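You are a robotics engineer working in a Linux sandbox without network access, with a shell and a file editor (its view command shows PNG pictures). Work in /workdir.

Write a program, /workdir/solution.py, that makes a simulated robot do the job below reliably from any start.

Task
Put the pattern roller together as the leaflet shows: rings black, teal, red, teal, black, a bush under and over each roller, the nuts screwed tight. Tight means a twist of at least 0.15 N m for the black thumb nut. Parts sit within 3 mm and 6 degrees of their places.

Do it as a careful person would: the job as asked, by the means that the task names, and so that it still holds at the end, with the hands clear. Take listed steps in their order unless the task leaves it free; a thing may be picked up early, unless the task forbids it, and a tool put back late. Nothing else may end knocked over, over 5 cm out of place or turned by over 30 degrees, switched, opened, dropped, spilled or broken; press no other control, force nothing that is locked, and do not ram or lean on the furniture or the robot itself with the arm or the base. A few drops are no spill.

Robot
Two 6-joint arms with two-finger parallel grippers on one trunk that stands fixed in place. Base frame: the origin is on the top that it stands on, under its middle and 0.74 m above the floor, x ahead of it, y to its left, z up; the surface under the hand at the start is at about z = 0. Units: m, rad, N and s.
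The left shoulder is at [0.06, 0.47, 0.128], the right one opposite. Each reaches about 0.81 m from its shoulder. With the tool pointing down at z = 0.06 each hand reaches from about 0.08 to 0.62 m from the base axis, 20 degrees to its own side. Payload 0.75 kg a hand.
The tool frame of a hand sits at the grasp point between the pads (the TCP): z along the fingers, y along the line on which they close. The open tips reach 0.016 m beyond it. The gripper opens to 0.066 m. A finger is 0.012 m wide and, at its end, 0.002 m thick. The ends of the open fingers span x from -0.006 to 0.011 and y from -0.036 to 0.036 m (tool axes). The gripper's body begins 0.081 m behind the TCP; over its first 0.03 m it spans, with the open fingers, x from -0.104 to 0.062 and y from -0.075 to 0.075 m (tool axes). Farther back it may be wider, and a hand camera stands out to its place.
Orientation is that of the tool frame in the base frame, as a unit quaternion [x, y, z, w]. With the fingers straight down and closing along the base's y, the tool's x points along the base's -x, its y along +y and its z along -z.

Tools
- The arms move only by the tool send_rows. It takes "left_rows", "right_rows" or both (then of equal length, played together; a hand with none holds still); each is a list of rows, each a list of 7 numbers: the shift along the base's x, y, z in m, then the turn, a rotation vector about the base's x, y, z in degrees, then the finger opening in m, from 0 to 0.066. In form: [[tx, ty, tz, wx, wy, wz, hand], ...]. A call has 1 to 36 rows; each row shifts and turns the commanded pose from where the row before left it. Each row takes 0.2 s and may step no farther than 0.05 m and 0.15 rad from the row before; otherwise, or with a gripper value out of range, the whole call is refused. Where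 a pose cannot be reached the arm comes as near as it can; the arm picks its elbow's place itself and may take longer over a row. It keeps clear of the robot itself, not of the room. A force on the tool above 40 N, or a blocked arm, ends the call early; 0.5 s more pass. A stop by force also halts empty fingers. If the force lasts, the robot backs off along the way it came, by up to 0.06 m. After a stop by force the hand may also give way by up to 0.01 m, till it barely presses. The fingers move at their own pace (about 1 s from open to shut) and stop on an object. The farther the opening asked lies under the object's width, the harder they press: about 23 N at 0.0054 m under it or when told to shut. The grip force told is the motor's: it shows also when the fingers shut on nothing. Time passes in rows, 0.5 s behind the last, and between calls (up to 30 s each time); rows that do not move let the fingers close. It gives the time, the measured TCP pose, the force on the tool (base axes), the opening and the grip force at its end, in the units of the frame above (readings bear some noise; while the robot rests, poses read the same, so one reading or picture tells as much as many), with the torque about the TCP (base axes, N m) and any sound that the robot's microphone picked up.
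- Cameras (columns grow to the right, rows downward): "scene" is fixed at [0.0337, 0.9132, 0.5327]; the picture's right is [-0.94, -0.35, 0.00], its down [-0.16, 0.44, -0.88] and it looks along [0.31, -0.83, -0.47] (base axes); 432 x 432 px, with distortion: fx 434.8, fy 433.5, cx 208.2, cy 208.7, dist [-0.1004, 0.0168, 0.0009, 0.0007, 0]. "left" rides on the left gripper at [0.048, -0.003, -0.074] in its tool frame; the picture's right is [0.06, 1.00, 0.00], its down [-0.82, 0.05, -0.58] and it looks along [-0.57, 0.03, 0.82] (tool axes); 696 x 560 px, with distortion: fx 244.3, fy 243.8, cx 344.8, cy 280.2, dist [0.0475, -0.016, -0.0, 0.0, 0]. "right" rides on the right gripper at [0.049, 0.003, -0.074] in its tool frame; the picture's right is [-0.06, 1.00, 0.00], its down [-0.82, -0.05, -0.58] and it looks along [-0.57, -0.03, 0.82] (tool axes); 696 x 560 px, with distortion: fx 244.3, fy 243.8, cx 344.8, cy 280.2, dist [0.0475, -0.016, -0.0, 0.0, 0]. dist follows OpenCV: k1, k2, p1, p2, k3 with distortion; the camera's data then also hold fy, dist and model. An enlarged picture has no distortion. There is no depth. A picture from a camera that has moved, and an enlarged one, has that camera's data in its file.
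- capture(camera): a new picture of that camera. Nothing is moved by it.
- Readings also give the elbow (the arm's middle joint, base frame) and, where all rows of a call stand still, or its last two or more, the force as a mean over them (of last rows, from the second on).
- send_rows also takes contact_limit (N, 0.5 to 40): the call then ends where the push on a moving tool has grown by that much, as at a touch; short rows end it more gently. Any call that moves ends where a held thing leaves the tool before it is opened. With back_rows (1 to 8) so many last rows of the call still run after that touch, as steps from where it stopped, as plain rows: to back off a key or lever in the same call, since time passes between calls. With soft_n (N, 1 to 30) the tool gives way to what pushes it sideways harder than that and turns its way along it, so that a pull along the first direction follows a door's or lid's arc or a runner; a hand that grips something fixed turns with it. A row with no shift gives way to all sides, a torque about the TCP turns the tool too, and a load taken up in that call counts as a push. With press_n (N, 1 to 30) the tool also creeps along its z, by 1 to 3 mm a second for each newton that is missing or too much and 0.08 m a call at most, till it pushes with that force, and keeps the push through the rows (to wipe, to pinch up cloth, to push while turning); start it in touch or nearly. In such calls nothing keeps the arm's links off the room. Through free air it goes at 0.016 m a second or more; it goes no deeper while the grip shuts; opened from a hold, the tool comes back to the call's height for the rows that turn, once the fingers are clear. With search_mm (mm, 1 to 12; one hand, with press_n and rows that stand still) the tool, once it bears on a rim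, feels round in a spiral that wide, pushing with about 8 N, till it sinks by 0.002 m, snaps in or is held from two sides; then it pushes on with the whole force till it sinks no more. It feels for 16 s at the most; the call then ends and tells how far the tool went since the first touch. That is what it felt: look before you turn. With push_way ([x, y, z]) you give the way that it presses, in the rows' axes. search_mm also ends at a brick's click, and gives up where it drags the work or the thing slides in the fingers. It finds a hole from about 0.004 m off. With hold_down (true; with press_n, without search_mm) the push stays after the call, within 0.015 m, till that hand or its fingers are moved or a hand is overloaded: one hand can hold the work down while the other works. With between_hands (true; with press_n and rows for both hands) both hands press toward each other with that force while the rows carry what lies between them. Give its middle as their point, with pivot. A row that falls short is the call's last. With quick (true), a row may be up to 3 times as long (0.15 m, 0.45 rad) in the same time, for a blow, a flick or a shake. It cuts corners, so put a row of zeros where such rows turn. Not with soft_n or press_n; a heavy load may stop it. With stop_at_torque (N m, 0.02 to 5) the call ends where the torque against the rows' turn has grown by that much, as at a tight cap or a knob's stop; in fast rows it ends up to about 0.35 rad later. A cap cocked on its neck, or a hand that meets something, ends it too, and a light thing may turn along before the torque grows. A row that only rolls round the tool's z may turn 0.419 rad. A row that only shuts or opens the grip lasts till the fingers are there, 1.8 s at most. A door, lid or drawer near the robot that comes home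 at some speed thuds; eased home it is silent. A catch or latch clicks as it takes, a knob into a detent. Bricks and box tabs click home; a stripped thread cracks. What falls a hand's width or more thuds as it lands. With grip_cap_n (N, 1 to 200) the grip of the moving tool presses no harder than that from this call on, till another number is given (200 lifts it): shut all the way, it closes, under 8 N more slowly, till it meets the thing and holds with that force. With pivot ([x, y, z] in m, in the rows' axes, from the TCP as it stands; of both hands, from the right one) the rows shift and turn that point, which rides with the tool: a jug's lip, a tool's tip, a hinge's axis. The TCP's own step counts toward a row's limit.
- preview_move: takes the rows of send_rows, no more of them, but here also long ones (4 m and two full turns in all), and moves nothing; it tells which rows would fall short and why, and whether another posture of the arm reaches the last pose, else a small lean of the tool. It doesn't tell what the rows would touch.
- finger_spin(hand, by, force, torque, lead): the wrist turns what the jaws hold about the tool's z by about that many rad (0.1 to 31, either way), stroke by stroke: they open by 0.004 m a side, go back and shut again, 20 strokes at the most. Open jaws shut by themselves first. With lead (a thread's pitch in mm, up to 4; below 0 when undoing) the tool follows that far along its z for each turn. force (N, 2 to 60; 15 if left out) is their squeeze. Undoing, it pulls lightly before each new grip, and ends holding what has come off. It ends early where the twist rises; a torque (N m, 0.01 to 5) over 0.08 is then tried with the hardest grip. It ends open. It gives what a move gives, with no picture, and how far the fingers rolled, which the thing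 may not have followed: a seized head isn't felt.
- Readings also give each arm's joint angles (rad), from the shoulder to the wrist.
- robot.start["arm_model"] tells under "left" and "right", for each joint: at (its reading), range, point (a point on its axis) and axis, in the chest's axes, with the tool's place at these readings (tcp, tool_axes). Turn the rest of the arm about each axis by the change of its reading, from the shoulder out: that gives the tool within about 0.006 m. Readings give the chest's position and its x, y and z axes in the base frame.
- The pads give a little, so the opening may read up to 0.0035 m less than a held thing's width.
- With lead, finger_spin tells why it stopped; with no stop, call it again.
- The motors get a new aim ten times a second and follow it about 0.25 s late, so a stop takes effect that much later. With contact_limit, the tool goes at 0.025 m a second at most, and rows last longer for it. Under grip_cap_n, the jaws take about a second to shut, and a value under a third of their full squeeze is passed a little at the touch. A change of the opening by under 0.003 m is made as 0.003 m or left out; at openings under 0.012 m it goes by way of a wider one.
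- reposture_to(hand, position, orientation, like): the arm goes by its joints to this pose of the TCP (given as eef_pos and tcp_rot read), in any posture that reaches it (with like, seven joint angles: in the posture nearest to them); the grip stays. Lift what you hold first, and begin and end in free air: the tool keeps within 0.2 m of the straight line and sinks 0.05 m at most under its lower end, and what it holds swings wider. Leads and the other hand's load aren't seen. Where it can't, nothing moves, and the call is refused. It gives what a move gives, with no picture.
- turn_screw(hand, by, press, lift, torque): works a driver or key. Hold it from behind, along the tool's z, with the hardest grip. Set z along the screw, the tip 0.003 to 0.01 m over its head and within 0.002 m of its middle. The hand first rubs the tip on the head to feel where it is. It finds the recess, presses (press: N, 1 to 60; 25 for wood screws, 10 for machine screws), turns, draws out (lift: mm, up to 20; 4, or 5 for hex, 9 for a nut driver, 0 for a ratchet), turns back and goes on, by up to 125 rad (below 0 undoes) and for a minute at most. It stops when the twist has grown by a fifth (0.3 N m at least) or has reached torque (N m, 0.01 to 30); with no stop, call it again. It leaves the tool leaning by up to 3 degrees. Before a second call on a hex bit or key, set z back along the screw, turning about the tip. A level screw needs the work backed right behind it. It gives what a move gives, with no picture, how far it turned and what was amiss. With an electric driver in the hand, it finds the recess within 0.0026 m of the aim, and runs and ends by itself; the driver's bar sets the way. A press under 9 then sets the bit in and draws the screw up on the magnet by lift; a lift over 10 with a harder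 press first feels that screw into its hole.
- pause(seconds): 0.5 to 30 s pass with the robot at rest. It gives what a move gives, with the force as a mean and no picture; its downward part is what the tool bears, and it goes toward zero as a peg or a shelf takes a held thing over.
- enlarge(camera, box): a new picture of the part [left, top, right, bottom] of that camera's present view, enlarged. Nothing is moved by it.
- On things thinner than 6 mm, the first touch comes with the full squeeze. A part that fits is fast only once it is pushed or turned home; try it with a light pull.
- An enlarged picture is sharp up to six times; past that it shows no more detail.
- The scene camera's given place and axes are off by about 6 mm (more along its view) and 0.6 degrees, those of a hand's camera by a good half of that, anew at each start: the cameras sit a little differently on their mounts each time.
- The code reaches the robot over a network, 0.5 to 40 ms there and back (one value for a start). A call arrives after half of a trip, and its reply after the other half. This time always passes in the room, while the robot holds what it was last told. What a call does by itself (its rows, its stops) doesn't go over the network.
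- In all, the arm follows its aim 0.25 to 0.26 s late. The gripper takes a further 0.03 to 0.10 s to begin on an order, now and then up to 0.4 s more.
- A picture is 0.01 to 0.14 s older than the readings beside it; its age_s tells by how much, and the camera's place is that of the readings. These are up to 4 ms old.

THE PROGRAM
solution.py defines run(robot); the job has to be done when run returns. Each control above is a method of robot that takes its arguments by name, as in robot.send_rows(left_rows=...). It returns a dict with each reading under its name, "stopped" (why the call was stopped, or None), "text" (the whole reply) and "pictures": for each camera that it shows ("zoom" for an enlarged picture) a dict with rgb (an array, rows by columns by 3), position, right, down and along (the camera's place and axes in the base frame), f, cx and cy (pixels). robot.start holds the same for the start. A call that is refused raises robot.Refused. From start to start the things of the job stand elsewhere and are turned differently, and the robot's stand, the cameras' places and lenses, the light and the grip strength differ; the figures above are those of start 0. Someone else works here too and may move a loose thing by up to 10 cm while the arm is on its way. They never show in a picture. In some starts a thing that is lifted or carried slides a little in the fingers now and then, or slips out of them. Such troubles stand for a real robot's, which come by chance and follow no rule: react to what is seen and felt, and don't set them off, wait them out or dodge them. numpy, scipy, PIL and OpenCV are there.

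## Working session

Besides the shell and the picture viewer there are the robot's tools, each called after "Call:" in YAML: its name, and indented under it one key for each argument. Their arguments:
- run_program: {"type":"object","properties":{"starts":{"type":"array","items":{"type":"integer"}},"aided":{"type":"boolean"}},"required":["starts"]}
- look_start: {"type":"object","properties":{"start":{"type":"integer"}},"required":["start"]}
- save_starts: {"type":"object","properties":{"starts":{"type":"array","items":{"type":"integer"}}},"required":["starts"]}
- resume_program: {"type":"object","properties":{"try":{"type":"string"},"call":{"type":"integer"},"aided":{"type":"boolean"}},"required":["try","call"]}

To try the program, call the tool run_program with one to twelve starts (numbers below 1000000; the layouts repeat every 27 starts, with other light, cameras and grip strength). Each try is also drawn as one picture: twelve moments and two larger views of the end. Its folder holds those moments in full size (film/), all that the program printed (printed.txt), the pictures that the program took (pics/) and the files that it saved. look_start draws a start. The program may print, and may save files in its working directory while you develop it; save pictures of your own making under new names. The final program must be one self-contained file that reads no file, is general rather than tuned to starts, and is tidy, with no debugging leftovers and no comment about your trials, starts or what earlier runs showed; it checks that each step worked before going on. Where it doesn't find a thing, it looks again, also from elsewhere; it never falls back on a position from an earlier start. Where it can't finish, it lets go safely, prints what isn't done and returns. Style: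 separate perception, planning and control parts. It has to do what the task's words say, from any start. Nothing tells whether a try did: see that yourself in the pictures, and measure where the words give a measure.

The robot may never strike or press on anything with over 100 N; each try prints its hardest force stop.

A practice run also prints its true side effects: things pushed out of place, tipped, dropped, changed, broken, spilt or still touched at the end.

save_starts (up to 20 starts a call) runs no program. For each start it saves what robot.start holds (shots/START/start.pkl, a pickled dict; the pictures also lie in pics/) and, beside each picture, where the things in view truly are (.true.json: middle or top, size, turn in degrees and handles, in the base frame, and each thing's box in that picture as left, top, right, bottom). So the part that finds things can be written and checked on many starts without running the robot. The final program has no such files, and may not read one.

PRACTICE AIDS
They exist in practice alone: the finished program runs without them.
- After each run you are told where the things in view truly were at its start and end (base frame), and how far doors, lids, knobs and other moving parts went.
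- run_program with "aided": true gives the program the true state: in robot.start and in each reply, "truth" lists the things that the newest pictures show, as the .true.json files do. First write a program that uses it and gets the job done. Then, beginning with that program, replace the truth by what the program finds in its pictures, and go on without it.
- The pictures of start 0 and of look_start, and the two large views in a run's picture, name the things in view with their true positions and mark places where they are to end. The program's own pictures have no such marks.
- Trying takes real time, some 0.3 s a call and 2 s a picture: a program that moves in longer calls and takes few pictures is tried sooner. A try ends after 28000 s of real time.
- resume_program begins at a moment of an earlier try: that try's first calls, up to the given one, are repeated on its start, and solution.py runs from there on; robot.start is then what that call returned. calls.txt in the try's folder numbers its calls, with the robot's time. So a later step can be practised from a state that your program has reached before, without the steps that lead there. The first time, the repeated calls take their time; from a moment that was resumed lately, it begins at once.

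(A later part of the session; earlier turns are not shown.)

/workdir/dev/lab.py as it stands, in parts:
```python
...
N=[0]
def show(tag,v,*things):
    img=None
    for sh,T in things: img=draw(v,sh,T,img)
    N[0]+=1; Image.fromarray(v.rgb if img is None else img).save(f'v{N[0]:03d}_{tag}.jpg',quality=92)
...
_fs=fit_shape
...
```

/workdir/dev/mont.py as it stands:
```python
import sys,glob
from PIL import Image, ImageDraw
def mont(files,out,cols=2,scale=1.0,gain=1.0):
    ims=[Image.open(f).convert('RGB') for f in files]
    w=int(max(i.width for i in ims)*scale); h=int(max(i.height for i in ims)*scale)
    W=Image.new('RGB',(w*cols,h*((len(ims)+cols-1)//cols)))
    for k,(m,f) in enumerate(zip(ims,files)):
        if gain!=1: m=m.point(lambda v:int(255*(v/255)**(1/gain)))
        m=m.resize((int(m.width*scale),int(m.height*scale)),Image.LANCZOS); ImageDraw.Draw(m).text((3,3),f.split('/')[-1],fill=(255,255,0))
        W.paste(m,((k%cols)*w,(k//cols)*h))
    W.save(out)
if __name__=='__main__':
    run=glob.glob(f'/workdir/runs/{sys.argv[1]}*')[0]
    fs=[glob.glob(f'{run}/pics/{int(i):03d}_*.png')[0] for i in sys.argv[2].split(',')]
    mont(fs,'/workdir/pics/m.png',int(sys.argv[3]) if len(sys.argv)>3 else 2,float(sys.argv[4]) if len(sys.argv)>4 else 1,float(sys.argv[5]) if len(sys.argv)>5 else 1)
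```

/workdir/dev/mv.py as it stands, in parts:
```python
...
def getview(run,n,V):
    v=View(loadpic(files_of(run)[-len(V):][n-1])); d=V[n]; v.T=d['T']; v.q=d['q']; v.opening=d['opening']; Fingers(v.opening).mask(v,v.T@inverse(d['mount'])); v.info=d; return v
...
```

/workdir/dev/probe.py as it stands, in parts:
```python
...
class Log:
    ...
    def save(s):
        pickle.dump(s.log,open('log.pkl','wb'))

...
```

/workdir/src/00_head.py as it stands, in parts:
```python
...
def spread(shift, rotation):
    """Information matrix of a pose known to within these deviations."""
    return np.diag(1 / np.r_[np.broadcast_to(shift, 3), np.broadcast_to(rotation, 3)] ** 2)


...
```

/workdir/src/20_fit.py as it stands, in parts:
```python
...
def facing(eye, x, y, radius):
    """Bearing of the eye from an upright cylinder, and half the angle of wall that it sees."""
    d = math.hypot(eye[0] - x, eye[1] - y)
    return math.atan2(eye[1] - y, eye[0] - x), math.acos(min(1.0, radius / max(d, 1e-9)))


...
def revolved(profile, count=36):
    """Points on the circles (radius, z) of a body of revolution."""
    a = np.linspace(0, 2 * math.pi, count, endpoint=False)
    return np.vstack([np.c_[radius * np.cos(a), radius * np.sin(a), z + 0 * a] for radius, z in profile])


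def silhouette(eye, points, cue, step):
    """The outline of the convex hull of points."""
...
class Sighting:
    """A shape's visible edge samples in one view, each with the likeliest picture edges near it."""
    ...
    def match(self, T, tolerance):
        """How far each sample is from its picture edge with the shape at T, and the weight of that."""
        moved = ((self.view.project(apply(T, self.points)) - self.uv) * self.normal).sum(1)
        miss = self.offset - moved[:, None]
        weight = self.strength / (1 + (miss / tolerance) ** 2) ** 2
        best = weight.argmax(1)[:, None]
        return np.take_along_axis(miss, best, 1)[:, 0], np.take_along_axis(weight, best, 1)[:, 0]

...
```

View /workdir/pics/m.png

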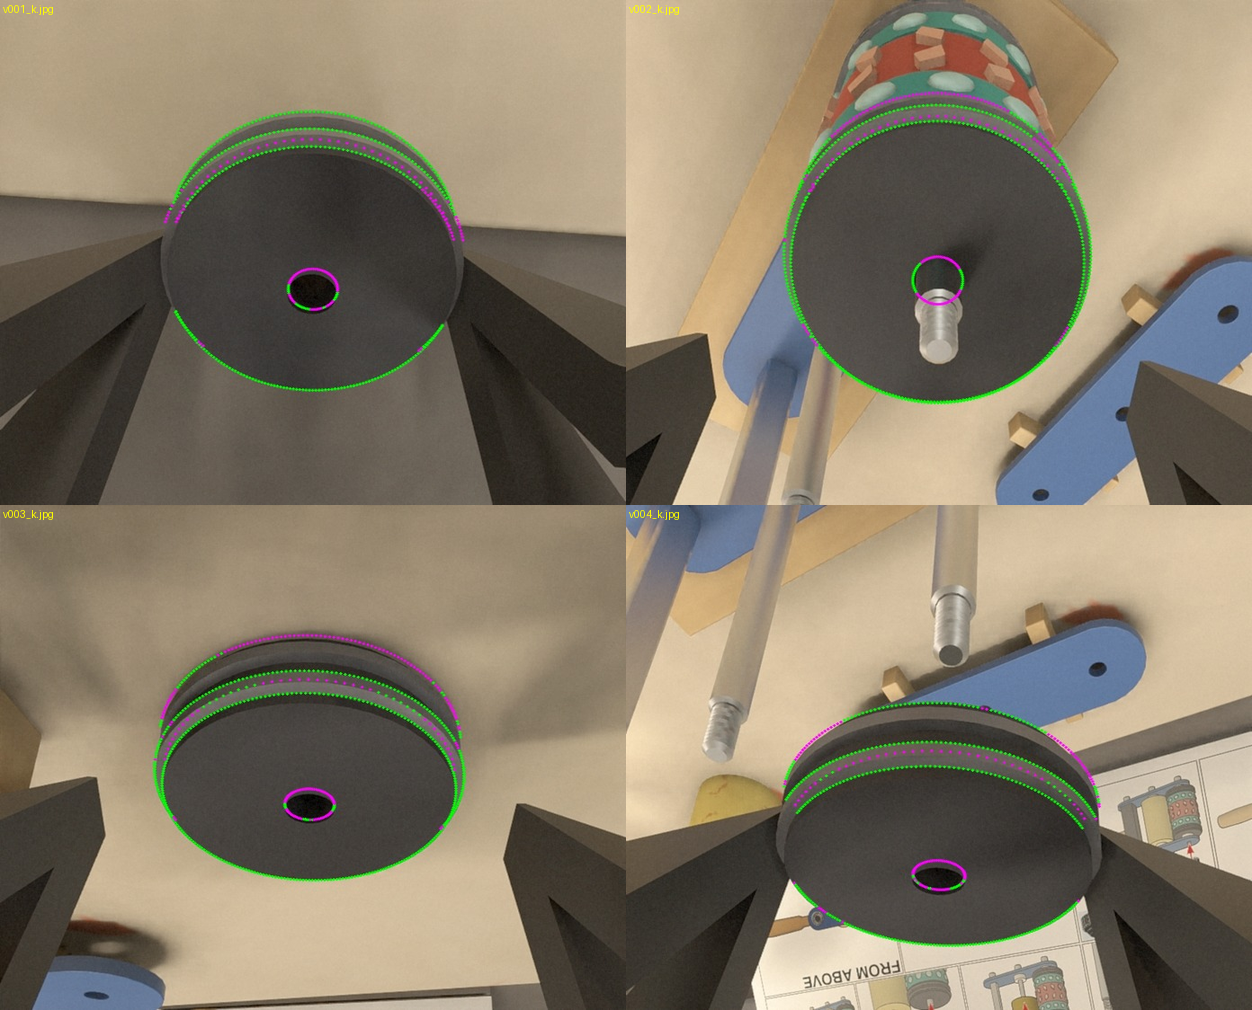

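```bash
cd /workdir && cat runs/015_start2/out.txt | tail -120; cat solution.py; ls runs/015_start2; ls start0/pics; ls pics | head -50
```

```text
 413 p64 settled 0.42 [ 0.2 -0.4  0. ]
 415 p64 down [0.3 0.2 1.1] [5.0, -9.4, 2.8]
 417 p64 down [0.2 0.1 2.2] [-0.3, -1.3, 3.0]
 418 p64 seat [0.5 0.5 2.3] [-0.8, -1.3, 4.0] 0.000
 421 p64 left [ 1.1 -0.1  0.9]
 421 p65 seated 0.72 296 [-0.9 -0.4 -0.4] [-0.3 -0.3  0. ]
 421 p65 == black ring end rod
 421 p65 step 6 call 228 cpu 38
 427 p67 examine black ring [(0.65, 23), (0.65, 23), (0.41, 17), (0.1, 87), (0.02, 88)] [-46.4 408.   17.5]
 427 p67 plan left 0.13 [-0.2  0.  -1. ] 0.066 0.022
 433 p68 before 0.63 358 [-0.7  1.1  0.5] [-0.2 -0.   0.5]
 436 p68 at part [-0.4  0.4  0.6]
 438 p68 grip 51.40 32.90
 439 p69 held 0.60 294 [-0.8  0.2  2.9] [ 0.6 -2.4 -0.1]
 445 p71 held 0.60 310 [-0.5  0.   0.3] [ 0.1  1.6 -0. ]
 445 p71 cage 0.70 70 [ 0.1 -0.1 -0.5] [0.1 0.1 0.3]
 451 p71 settled 0.19 [ 0.1 -0.2  0.1]
 453 p71 down [-0.6  0.1  0.2] [0.9, -0.7, 3.8]
 454 p71 down [ 0.7 -0.3 12.7] [0.5, -0.6, 16.3]
 457 p71 down [-0.1 -0.7  0.9] [4.8, -6.1, -0.2]
 458 p71 seat [-0.5 -0.5  1.4] [3.2, -3.4, 4.6] 0.000
 461 p71 left [-1.5 -0.6 -0. ]
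 461 p72 seated 0.69 314 [0.  0.2 0. ] [-1.1 -0.5 -0.1]
 461 p72 == foam roller middle rod
 461 p72 step 7 call 253 cpu 39
 469 p74 examine foam roller [(0.8, 0), (0.79, 0), (0.02, 89), (0.02, 88), (0.01, 89)] [ 138.9 -169.    63.7]
 469 p74 plan right 0.25 [-0.5  0.  -0.9] 0.062 0.037
 476 p75 before 0.77 496 [ 0.6  0.5 -0.2] [-0.1  0.1  0. ]
 480 p75 at part [-0.5  0.8 -2.3]
 482 p75 grip 47.30 33.10
 483 p76 held 0.81 405 [-0.4 -0.   0.2] [ 0.1  0.1 -0.1]
 487 p78 held 0.76 336 [ 0.1  0.  -0.3] [-0.2 -0.1  0.2]
 487 p78 cage 0.52 36 [-0.3  0.2  0.5] [0. 0. 0.]
 495 p78 settled 0.53 [ 0.1 -0.1  0. ]
 496 p78 down [-0.7  0.   0.7] [9.5, 15.9, 5.1]
 498 p78 down [-1.9 -1.3 15.2] [5.7, 8.3, 11.0]
 500 p78 down [-0.1 -0.8  3.9] [7.5, 12.7, 5.2]
 503 p78 seat [-0.8 -0.9  7.8] [1.9, -0.1, 4.9] 0.000
 508 p78 left [-1.4 -0.6  6. ]
 508 p79 seated 0.69 455 [-1.2 -1.3  2.4] [0.1 0.  0. ]
 508 p79 == white bush end rod
 508 p79 step 8 call 281 cpu 40
 517 p81 examine white bush [(0.84, 0), (0.84, 0), (0.2, 76), (0.17, 76), (0.16, 83)] [108.4 287.   19.8]
 517 p81 plan left 0.050 [ 0.  0. -1.] 0.035 0.022
 520 p82 before 0.80 257 [ 0.1 -0.3 -0.2] [-0.1  0.4  0. ]
 524 p82 at part [-0.5  0.4 -1. ]
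 525 p82 grip 20.40 33.20
 526 p83 held 0.46 179 [0.2 0.2 0.2] [-0.1 -0.1 -0. ]
 530 p85 held 0.64 228 [ 0.1 -0.  -0. ] [ 0.2  0.2 -0. ]
 530 p85 cage 0.56 75 [ 0.1 -0.   0.6] [-0.1  0.1  0. ]
 539 p85 settled 0.67 [-0.   0.1 -0.2]
 541 p85 down [0.7 0.2 1.1] [8.5, -9.9, 3.2]
 542 p85 down [ 0.9  0.5 11.2] [4.5, -4.2, 15.3]
 545 p85 down [ 1.   0.3 11.1] [5.0, -3.2, 5.4]
 548 p85 down [0.9 0.2 0.5] [10.5, -12.3, 1.9]
 550 p85 left [ 0.  -0.4 -0.6]
 550 p86 seated 0.75 226 [1.  0.2 1.7] [ 0.2 -0.3  0. ]
 550 p86 == white bush middle rod
 550 p86 step 9 call 311 cpu 41
 560 p88 examine white bush [(0.2, 84), (0.19, 89), (0.18, 68), (0.14, 90), (0.14, 82)] [-129.  -329.8   23.4]
 564 p90 examine white bush [(0.2, 86), (0.18, 88), (0.15, 67), (0.14, 83), (0.14, 88)] [-128.7 -331.7   22.3]
 573 p92 examine white bush [(0.19, 72), (0.18, 85), (0.15, 84), (0.15, 85), (0.14, 82)] [-127.4 -331.2   26.3]
white bush, middle rod: the white bush isn't where it was
 585 p94 examine white bush [(0.85, 0), (0.7, 2), (0.24, 46), (0.23, 74), (0.21, 76)] [158.4 390.8  19.8]
 585 p94 plan left 0.050 [ 0.  0. -1.] 0.035 0.022
 587 p95 before 0.82 257 [-0.2 -0.3  0.2] [-0.   0.3  0. ]
 596 p95 at part [ 0.4  0.8 -0.9]
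 597 p95 grip 20.40 33.30
 598 p96 held 0.54 182 [0.1 0.1 0.7] [ 0.2  0.  -0.1]
 604 p98 held 0.51 231 [-0.1 -0.1  0.3] [-0.1 -0.2  0. ]
 604 p98 cage 0.61 86 [ 0.9 -0.9  0.5] [ 0.2 -0.  -0.3]
 614 p98 settled 1.50 [-0.2  0.3 -0.3]
 616 p98 down [ 1.5  0.5 -0.5] [10.1, -17.4, 4.1]
 617 p98 down [ 1.3  0.9 11. ] [6.6, -12.9, 10.0]
 620 p98 down [ 1.2  0.8 11. ] [1.0, -1.6, 4.8]
 623 p98 down [0.8 0.4 1.4] [9.2, -14.4, 3.2]
 625 p98 left [-1.9 -0.5  4.5]
 625 p99 seated 0.86 226 [ 0.5 -0.4  1.8] [-0.1 -0.3  0. ]
 625 p99 == handle square post
 625 p99 step 10 call 357 cpu 42
 635 p101 examine handle [(0.84, 2)] [ -64.8 -256.5   71.8]
 635 p101 plan right 0.12 [ 0.  0. -1.] 0.039 0.022
 642 p102 before 0.82 161 [-0.4  0.6 -0.7] [-0.8 -0.3  0.1]
 645 p102 at part [ 0.1  0.1 -0.2]
 646 p102 grip 24.70 32.70
 648 p103 held 0.74 164 [ 0.2  0.2 -0.1] [ 0.1  0.4 -0.2]
 653 p105 held 0.75 164 [-0.   0.1  0. ] [-0.1  0.  -0. ]
 653 p105 cage 0.000 0 [0. 0. 0.] [0. 0. 0.]
handle, square post: the stud can't be made out
 654 p107 held 0.75 164 [-0.1  0.   0. ] [-0.  0. -0.]
 654 p107 cage 0.000 0 [0. 0. 0.] [0. 0. 0.]
handle, square post: the stud can't be made out
 655 p109 held 0.75 164 [ 0.1 -0.  -0. ] [0. 0. 0.]
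 655 p109 cage 0.000 0 [0. 0. 0.] [0. 0. 0.]
handle, square post: the stud can't be made out
 656 p111 held 0.75 162 [ 0.2  0.  -0. ] [-0.  0.  0.]
 656 p111 cage 0.000 0 [0. 0. 0.] [0. 0. 0.]
handle, square post: the stud can't be made out
 657 p113 held 0.75 162 [ 0.1 -0.  -0.1] [ 0.1 -0.   0. ]
 657 p113 cage 0.000 0 [0. 0. 0.] [0. 0. 0.]
handle, square post: the stud can't be made out
 658 p115 held 0.75 164 [-0.2 -0.   0.1] [0. 0. 0.]
 658 p115 cage 0.000 0 [0. 0. 0.] [0. 0. 0.]
handle, square post: the stud can't be made out
Traceback (most recent call last):
  File "/workdir/dev/lab.py", line 68, in run
    try: f(job)
         ~^^^^^
  File "solution.py", line 5, in main
    job.do(STEPS)
    ~~~~~~^^^^^^^
  File "/workdir/src/60_job.py", line 384, in do
    self.do_step(*step)
    ~~~~~~~~~~~~^^^^^^^
  File "/workdir/dev/lab.py", line 54, in _do_step
    return _ds(s,*step)
  File "/workdir/src/60_job.py", line 379, in do_step
    raise Trouble(f"the {shape.name} isn't on the {STUD_NAMES[stud]}")
lab.Trouble: the handle isn't on the square post
 658 p115 end cpu 44
import sys; sys.path.insert(0,'/workdir/dev')
from lab import *
def main(job):
    shape,stud,bottom=STEPS[2]; seat=stud_seat(shape,stud,bottom); h=job.fetch(shape,seat); rng=np.random.default_rng(0)
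    T,put=job.line_up(h,seat); S=shifted(T,(SHOULDER-bottom)*EZ)
    for k in range(14):
        off=np.r_[rng.normal(size=2)*.0006,0]; h.settle(shifted(S,off+.018*EZ),.0007)
        h.slide(shifted(S,off-.005*EZ),.004); d=gap(S,h.tool)[:3]; s='%s %s'%(off[:2]*1e3,d*1e3)
        depth=(2,4)[k%2]; reach=(2,3.5)[k//2%2]
        for n in range(5):
            if h.tool[2,3]-S[2,3]<-.003: break
            h.rub(shifted(S,off-depth*MM*EZ),reach*MM,[n*1.9+k]); h.slide(shifted(S,off-.006*EZ),.004); s+=' %s'%(gap(S,h.tool)[:3]*1e3)
        note(depth,reach,s); h.slide(shifted(S,.018*EZ),.004)
run=lab(main,('015_start2',2))
calls.txt
film
film.png
first.pkl
log.pkl
out.txt
pics
printed.txt
solution.py
state0.pkl
state1.pkl
state10.pkl
state2.pkl
state3.pkl
state4.pkl
state5.pkl
state6.pkl
state7.pkl
state8.pkl
state9.pkl
state_end.pkl
views.pkl
000_left.json
000_left.png
000_right.json
000_right.png
000_scene.json
000_scene.png
leaf.png
m.png
```

```bash
cd /workdir && cat dev/dims.py | head -60; ls /tmp/*.py 2>/dev/null; ls -t /tmp/*.jpg /tmp/o/* 2>/dev/null | head; grep -n "black" -A8 runs/015_start2/out.txt | head -60
```

```text
import sys; sys.path.insert(0,'/workdir/dev')
from replay import *
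from scipy.optimize import least_squares
from scipy.spatial import cKDTree
np.set_printoptions(precision=2)
def fitdims(views,make,g,T,free=(.001,.003),Tprior=(.002,.01),reaches=(16,9,5,3,3),gsd=3,screens=()):
    names=list(g); x0=np.array([g[k] for k in names],float); n=len(x0); x=np.r_[x0,np.zeros(6+6*len(views))]
    def parts(x):
        sh=make(dict(zip(names,x[:n]))); Tc=nudged(T,x[n:n+6]*1e-3)
        return sh,[nudged(Tc,x[n+6+6*i:n+12+6*i]*1e-3,v.eye) for i,v in enumerate(views)]
    for reach in reaches:
        sh,Ts=parts(x); M=[]
        for v,Tv in zip(views,Ts):
            s=Sighting(v,sh,Tv,reach,screens); m,w=s.match(Tv,max(reach*.5,1.5)); k=w>.1
            eye=apply(inverse(Tv),v.eye); step=sh.spacing*v.pixel_size(Tv[:3,3])
            M.append((s.points[k],(s.uv+m[:,None]*s.normal)[k],s.normal[k],np.sqrt(w[k]),eye,step))
        # motion of each sample per parameter
        D=[]
        for pts,_,_,_,eye,step in M:
            d=np.zeros((n,len(pts),3))
            for j in range(n):
                y=x[:n].copy(); y[j]+=.02; r=make(dict(zip(names,y))).edges(eye,step); i=cKDTree(r[:,:3]).query(pts)[1]
                e=r[i,:3]-pts; e-=r[i,3:6]*(e*r[i,3:6]).sum(1)[:,None]; e[np.linalg.norm(r[i,:3]-pts,axis=1)>.08e-3]=np.nan; d[j]=e/.02
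            D.append(np.nan_to_num(d))
        xa=x[:n].copy()
        def res(x):
            Tc=nudged(T,x[n:n+6]*1e-3); out=[]
            for i,(v,(pts,u,nn,w,_,_),d) in enumerate(zip(views,M,D)):
                Tv=nudged(Tc,x[n+6+6*i:n+12+6*i]*1e-3,v.eye); out.append(((v.project(apply(Tv,pts+np.tensordot(x[:n]-xa,d,1)))-u)*nn).sum(1)*w)
            r=np.concatenate(out); r=np.sign(r)*np.sqrt(2*(np.sqrt(1+r*r)-1))
            return np.r_[r,(x[:n]-x0)/gsd,x[n:n+6]*1e-3/np.repeat(Tprior,3)*3,x[n+6:]*1e-3/np.tile(np.repeat(free,3),len(views))*3]
        o=least_squares(res,x,max_nfev=8); x=o.x
    sd=np.sqrt(np.diag(np.linalg.inv(o.jac.T@o.jac)))*3
    sh,Ts=parts(x); print({k:'%.2f±%.2f'%(a,b) for k,a,b in zip(names,x,sd)},'pose',x[n:n+6],'score',[round(float(Sighting(v,sh,Tv,3,screens).match(Tv,2.)[1].mean()),2) for v,Tv in zip(views,Ts)])
    return [draw(v,sh,Tv,None,screens) for v,Tv in zip(views,Ts)]
def tour_views(run):
    V=list(replay(run)); tags=[l.split()[0] for l in open(glob.glob(f'/workdir/runs/{run}*/out.txt')[0]) if 'cpu' in l]; G={}; k=0; i=0; skip={'left':7,'right':7}
    for h in {v.hand for v in V}: h.model.samples=[]
    for v in V:
        if not v.zoom: register(v)
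    while i<len(V):
        if skip[V[i].hand.side]: skip[V[i].hand.side]-=1; G.setdefault('wide',[]).append(V[i]); i+=1; continue
        a,b=V[i],V[i+1]; register(a); b.T=a.T@inverse(a.told)@b.told; G.setdefault(tags[k],[]).append(b); G['wide'].append(a); k+=1; i+=2
    return G
def grid(ims,cols,scale):
    ims=[cv2.resize(m[:560,:696],None,fx=scale,fy=scale,interpolation=cv2.INTER_AREA) for m in ims]; ims=[cv2.copyMakeBorder(m,0,int(560*scale+1)-m.shape[0],0,int(696*scale+1)-m.shape[1],0) for m in ims]
    while len(ims)%cols: ims.append(ims[0]*0)
    Image.fromarray(np.vstack([np.hstack(ims[i:i+cols]) for i in range(0,len(ims),cols)])).save('/workdir/pics/m.png')
class Made:
    spacing=5; contrast=.08
    def __init__(s,solids,f): s.solids=solids; s.edges=f
/tmp/a.py
/tmp/t1.py
/tmp/t2.py
/tmp/t3.py
/tmp/t4.py
/tmp/o/v004_k.jpg
/tmp/o/v003_k.jpg
/tmp/o/v002_k.jpg
/tmp/o/v001_k.jpg
/tmp/o/p6.png
/tmp/o/p-4.png
/tmp/o/p4.png
/tmp/o/p3.png
/tmp/o/p105.png
/tmp/o/p104.png
6:   black ring (49,137,21 t3 m0.81) (-47,409,16 t24 m0.77)
7-   white bush (119,-105,18 t1 m0.72) (155,388,25 t51 m0.56) (109,287,18 t1 m0.72) (107,244,18 t1 m0.72) (-131,-330,25 t55 m0.60)
8-   thumb nut (-12,-217,24 t3 m0.91) (183,-110,23 t133 m0.53) (176,-198,23 t135 m0.51) (122,-437,24 t3 m0.89) (-117,-334,26 t79 m0.65) (46,-511,11 t138 m0.52)
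9-  88 p19 == white bush end rod
10-  88 p19 step 0 call 43 cpu 26
11- 118 p21 examine white bush [(0.92, 1), (0.91, 1), (0.17, 84), (0.16, 87), (0.16, 86)] [106.1 243.7  20.4]
12- 118 p21 plan left 0.35 [-0.6  0.  -0.8] 0.035 0.022
13- 124 p22 before 0.76 260 [ 0.7  0.8 -0. ] [ 0.7  0.2 -0. ]
14- 130 p22 at part [ 0.4 -0.7 -0.3]
--
41: 213 p33 == black ring end rod
42- 213 p33 step 2 call 97 cpu 33
43: 219 p35 examine black ring [(0.75, 2), (0.75, 2), (0.06, 89), (0.05, 87), (0.04, 89)] [ 50.4 138.3  20.8]
44- 219 p35 plan left 0.30 [-0.5  0.  -0.9] 0.066 0.022
45- 226 p36 before 0.63 365 [-0.7 -0.3  0.6] [-1.4 -0.4 -2.1]
46- 234 p36 at part [ 1.6 -0.4 -0.2]
47- 235 p36 grip 51.10 33.20
48- 237 p37 held 0.61 291 [-1.1  0.2  3.3] [ 0.3 -0.7 -0.2]
49- 244 p39 held 0.59 307 [ 0.   0.  -0.1] [-0.  0. -0.]
50- 244 p39 cage 0.66 182 [ 0.1 -0.2  1.3] [0.1 0.2 0. ]
51- 247 p39 settled 0.57 [-0.1 -0.4  0.1]
--
57:black ring, end rod: the black ring didn't go on
58- 261 p41 held 0.60 301 [-0. -0. -0.] [0. 0. 0.]
59- 261 p41 cage 0.66 187 [0.2 0.2 0.9] [0.2 0.2 0.3]
60- 269 p41 settled 0.73 [-0.2 -0.   0.1]
61- 271 p41 down [-0.6 -0.6  2.1] [3.0, -0.5, 4.3]
62- 272 p41 down [ 2.4 -1.3 12.7] [-0.4, 1.3, 14.4]
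63- 275 p41 down [ 1.8 -1.4 12.5] [4.5, -4.9, 7.2]
64- 278 p41 down [ 0.8 -1.6 12.4] [4.6, -7.3, 7.4]
65- 280 p41 down [ 1.2 -1.7 12.3] [5.6, -8.4, 7.5]
66:black ring, end rod: the black ring didn't go on
67- 283 p43 held 0.59 299 [-0.  0. -0.] [-0. -0. -0.]
68- 283 p43 cage 0.65 187 [0.1 0.4 1. ] [0.1 0.2 0.3]
69- 288 p43 settled 0.65 [-0.  -0.1 -0.2]
70- 290 p43 down [-0.   0.4  1.3] [2.7, -0.5, 5.3]
71- 291 p43 down [ 3.1 -0.5 12.8] [-0.2, 0.8, 14.5]
72- 294 p43 down [ 1.4  0.1 -0.2] [7.3, -10.8, 0.9]
73- 297 p43 seat [ 0.7 -0.3  2.7] [2.9, -1.7, 5.0] 0.000
74- 302 p43 left [-1.1  0.3  1.6]
--
127: 421 p65 == black ring end rod
128- 421 p65 step 6 call 228 cpu 38
129: 427 p67 examine black ring [(0.65, 23), (0.65, 23), (0.41, 17), (0.1, 87), (0.02, 88)] [-46.4 408.   17.5]
130- 427 p67 plan left 0.13 [-0.2  0.  -1. ] 0.066 0.022
131- 433 p68 before 0.63 358 [-0.7  1.1  0.5] [-0.2 -0.   0.5]
132- 436 p68 at part [-0.4  0.4  0.6]
133- 438 p68 grip 51.40 32.90
134- 439 p69 held 0.60 294 [-0.8  0.2  2.9] [ 0.6 -2.4 -0.1]
135- 445 p71 held 0.60 310 [-0.5  0.   0.3] [ 0.1  1.6 -0. ]
136- 445 p71 cage 0.70 70 [ 0.1 -0.1 -0.5] [0.1 0.1 0.3]
137- 451 p71 settled 0.19 [ 0.1 -0.2  0.1]
```

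```bash
cd /workdir && cat > /tmp/a.py <<'E'
import sys; sys.path.insert(0,'/workdir/dev')
from mv import *
run='/workdir/runs/015_start2'; V,F=pickle.load(open(run+'/views.pkl','rb'))
ims=[]
for n in (36,37,39,71):
    v=getview(run,n,V); g=(255*np.clip(v.rgb/255*2.2,0,1)**.7).astype(np.uint8); ims.append(g)
Image.fromarray(np.vstack([np.hstack(ims[:2]),np.hstack(ims[2:])])).save('pics/m.png')
E
python /tmp/a.py
```

```text
(no output)
```

View /workdir/pics/m.png

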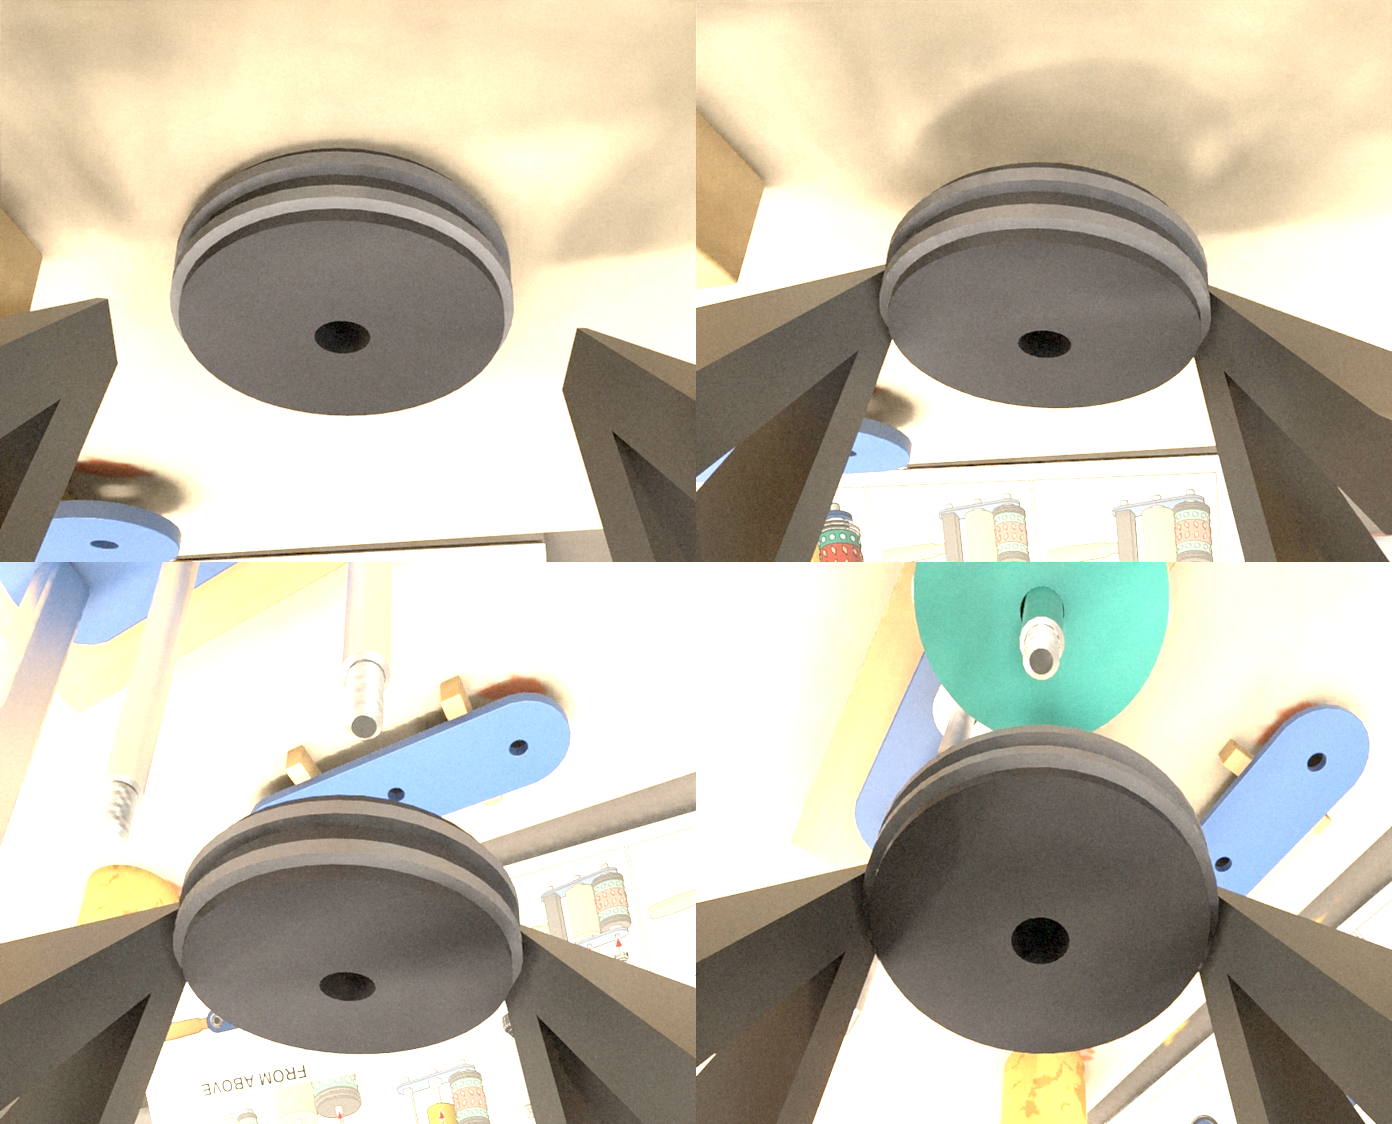

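```bash
cd /workdir && cat > /tmp/a.py <<'E'
import sys; sys.path.insert(0,'/workdir/dev')
from mv import *
from scipy.optimize import minimize
run='/workdir/runs/015_start2'; V,F=pickle.load(open(run+'/views.pkl','rb'))
class Rb(Round):
    def __init__(s,r,h,ro,z0,z1,bore,inner=True):
        super().__init__('black ring',r,h,DARK,ro-r); s.RIB=(z0*MM,z1*MM); s.bore=bore*MM; s.inner=inner
        s.outline=revolved([(rr,w*z) for w in(-1,1) for rr,z in ((s.radius,s.height/2),(s.width/2,s.RIB[1]))],72)
        s.solids=[]
    def edges(s,eye,step):
        way,(bearing,half)=math.copysign(1,eye[2]),facing(eye,0,0,s.radius)
        rows=[silhouette(eye,s.outline,DARK,step),arc(way*s.height/2*EZ,s.bore,ANY,step/2)]
        if s.inner and half>.05:
            rows+=[arc(way*s.RIB[1]*EZ,s.radius,DARK,2*step,bearing-.7*half,1.4*half),arc(way*s.RIB[0]*EZ,s.width/2,LIGHT,2*step,bearing-.7*half,1.4*half)]
        return np.vstack(rows)
D=[]
for n in (35,36,37,39,41,67,68,69,71):
    v=getview(run,n,V); k=[k for k in F[n] if k[0]=='black ring']; k=max(k,key=lambda k:F[n][k][0]); D.append((n,v,v.T@F[n][k][2]))
def ev(x,inner=True,pr=False):
    sh=Rb(*x,inner); S=[]
    for i,(n,v,T) in enumerate(D):
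        f=_fs([v],sh,T,spread(.004,.06),[13,7,4,3] if pr else [4,3]); S.append(Sighting(v,sh,f.T,3,()).match(f.T,1.2)[1].mean())
        if pr: print(n,round(f.score,2),f.count,v.T[:3,:3].T@gap(T,f.T)[:3]*1e3); show('k',v,(sh,f.T)); D[i]=(n,v,f.T)
    return -np.mean(S)
from lab import _fs
os.chdir('/tmp/o')
x=np.array([26,13,27.5,2,4,4.5]); ev(x,False,True)
for it in range(2):
  for j,rng in ((4,np.arange(3,5.5,.25)),(3,np.arange(1,3.3,.25)),(2,np.arange(27,28.1,.2)),(5,np.arange(4.2,4.8,.1)),(1,np.arange(12.4,13.7,.2))):
    sc=[]
    for a in rng: y=x.copy(); y[j]=a; sc.append(ev(y))
    x[j]=rng[np.argmin(sc)]; print(j,x[j],np.round(sc,2).tolist())
N[0]=0; ev(x,True,True); print(x.tolist())
mont([f'/tmp/o/v00{i}_k.jpg' for i in range(1,10)],'/workdir/pics/m.png',3,.7,1)
E
python /tmp/a.py
```

```text
35 0.77 340 [ 0.   0.1 -0.7]
36 0.84 324 [-0.   0.6  0.3]
37 0.68 266 [-0.   0.2  1.1]
39 0.69 279 [-0.1  0.2  1.2]
41 0.7 277 [-0.1  0.2  1.2]
67 0.62 333 [ 0.2 -1.3  2.7]
68 0.68 340 [-0.   0.4 -0.3]
69 0.75 282 [-0.   0.7 -0.7]
71 0.71 296 [ 0.   0.3 -0.9]
4 4.5 [-0.5, -0.51, -0.53, -0.54, -0.54, -0.54, -0.55, -0.54, -0.51, -0.47]
3 1.75 [-0.53, -0.54, -0.54, -0.57, -0.55, -0.55, -0.57, -0.55, -0.54, -0.54]
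2 27.4 [-0.53, -0.54, -0.55, -0.52, -0.46, -0.47]
5 4.499999999999999 [-0.5, -0.51, -0.54, -0.55, -0.52, -0.5]
1 13.599999999999996 [-0.51, -0.52, -0.54, -0.55, -0.56, -0.57, -0.59]
4 4.75 [-0.53, -0.54, -0.55, -0.57, -0.58, -0.57, -0.59, -0.6, -0.56, -0.52]
3 1.75 [-0.56, -0.56, -0.57, -0.6, -0.58, -0.56, -0.56, -0.56, -0.56, -0.56]
2 27.4 [-0.52, -0.58, -0.6, -0.55, -0.51, -0.5]
5 4.499999999999999 [-0.53, -0.54, -0.58, -0.6, -0.56, -0.53]
1 13.599999999999996 [-0.54, -0.55, -0.55, -0.56, -0.57, -0.57, -0.6]
35 0.72 397 [-0.  -0.2  0.4]
36 0.74 396 [-0.  -0.3  0.6]
37 0.78 333 [-0.   0.   0.1]
39 0.8 352 [-0.   0.   0.1]
41 0.8 345 [-0.   0.   0.1]
67 0.53 398 [-0.1 -0.4  1.6]
68 0.66 405 [-0.  -0.3  0.7]
69 0.61 346 [ 0.1 -0.3 -0.5]
71 0.56 365 [ 0.1 -0.3 -0.7]
[26.0, 13.599999999999996, 27.4, 1.75, 4.75, 4.499999999999999]
```

```bash
cd /workdir && python - <<'E'
import json,glob
f=sorted(glob.glob('shots/2/pics/*scene*.true.json'))[0]
d=json.load(open(f))
for t in (d if isinstance(d,list) else d['things']): print({k:v for k,v in t.items() if k!='box'})
E
```

```text
{'name': 'white bush', 'centre': [0.448, -0.064, 0.019], 'size': [0.022, 0.022, 0.009], 'yaw': -67.0, 'tilt': 0, 'foot_top_z': [0.014, 0.023]}
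{'name': 'white bush', 'centre': [0.436, 0.283, 0.019], 'size': [0.022, 0.022, 0.009], 'yaw': 14.0, 'tilt': 0, 'foot_top_z': [0.014, 0.023]}
{'name': 'white bush', 'centre': [0.488, 0.43, 0.019], 'size': [0.022, 0.022, 0.009], 'yaw': -170.0, 'tilt': 0, 'foot_top_z': [0.014, 0.023]}
{'name': 'white bush', 'centre': [0.438, 0.326, 0.019], 'size': [0.022, 0.022, 0.009], 'yaw': -4.0, 'tilt': 0, 'foot_top_z': [0.014, 0.023]}
{'name': 'foam feed roller', 'centre': [0.469, -0.128, 0.062], 'size': [0.048, 0.048, 0.096], 'yaw': -15.0, 'tilt': 0, 'foot_top_z': [0.014, 0.11]}
{'name': 'black stripe ring', 'centre': [0.283, 0.448, 0.018], 'size': [0.054, 0.054, 0.013], 'yaw': -113.0, 'tilt': 25, 'foot_top_z': [-0.003, 0.039]}
{'name': 'teal dot ring', 'centre': [0.227, 0.186, 0.023], 'size': [0.054, 0.054, 0.017], 'yaw': 163.0, 'tilt': 0, 'foot_top_z': [0.014, 0.031]}
{'name': 'red leaf ring', 'centre': [0.341, 0.338, 0.032], 'size': [0.054, 0.054, 0.036], 'yaw': -113.0, 'tilt': 0, 'foot_top_z': [0.014, 0.05]}
{'name': 'teal dot ring', 'centre': [0.176, 0.328, 0.019], 'size': [0.054, 0.054, 0.017], 'yaw': -152.0, 'tilt': 24, 'foot_top_z': [-0.004, 0.042]}
{'name': 'black stripe ring', 'centre': [0.38, 0.177, 0.021], 'size': [0.054, 0.054, 0.013], 'yaw': 161.0, 'tilt': 0, 'foot_top_z': [0.014, 0.027]}
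{'name': 'roller handle', 'centre': [0.265, -0.277, 0.07], 'size': [0.146, 0.029, 0.115], 'yaw': -90.0, 'tilt': 1, 'foot_top_z': [0.011, 0.13]}
{'name': 'blue side plate', 'centre': [0.455, 0.04, 0.029], 'size': [0.146, 0.04, 0.005], 'yaw': -90.0, 'tilt': 0, 'foot_top_z': [0.026, 0.031]}
{'name': 'black thumb nut', 'centre': [0.452, -0.396, 0.024], 'size': [0.024, 0.024, 0.02], 'yaw': 47.0, 'tilt': 0, 'foot_top_z': [0.014, 0.034]}
{'name': 'black thumb nut', 'centre': [0.318, -0.176, 0.024], 'size': [0.024, 0.024, 0.02], 'yaw': 2.0, 'tilt': 0, 'foot_top_z': [0.014, 0.034]}
{'name': 'black thumb nut', 'centre': [0.209, -0.29, 0.024], 'size': [0.024, 0.024, 0.02], 'yaw': -119.0, 'tilt': 0, 'foot_top_z': [0.014, 0.034]}
{'name': 'roller cage', 'centre': [0.33, 0.04, 0.094], 'size': [0.146, 0.04, 0.148], 'yaw': -90.0, 'tilt': 0, 'foot_top_z': [0.02, 0.168]}
```

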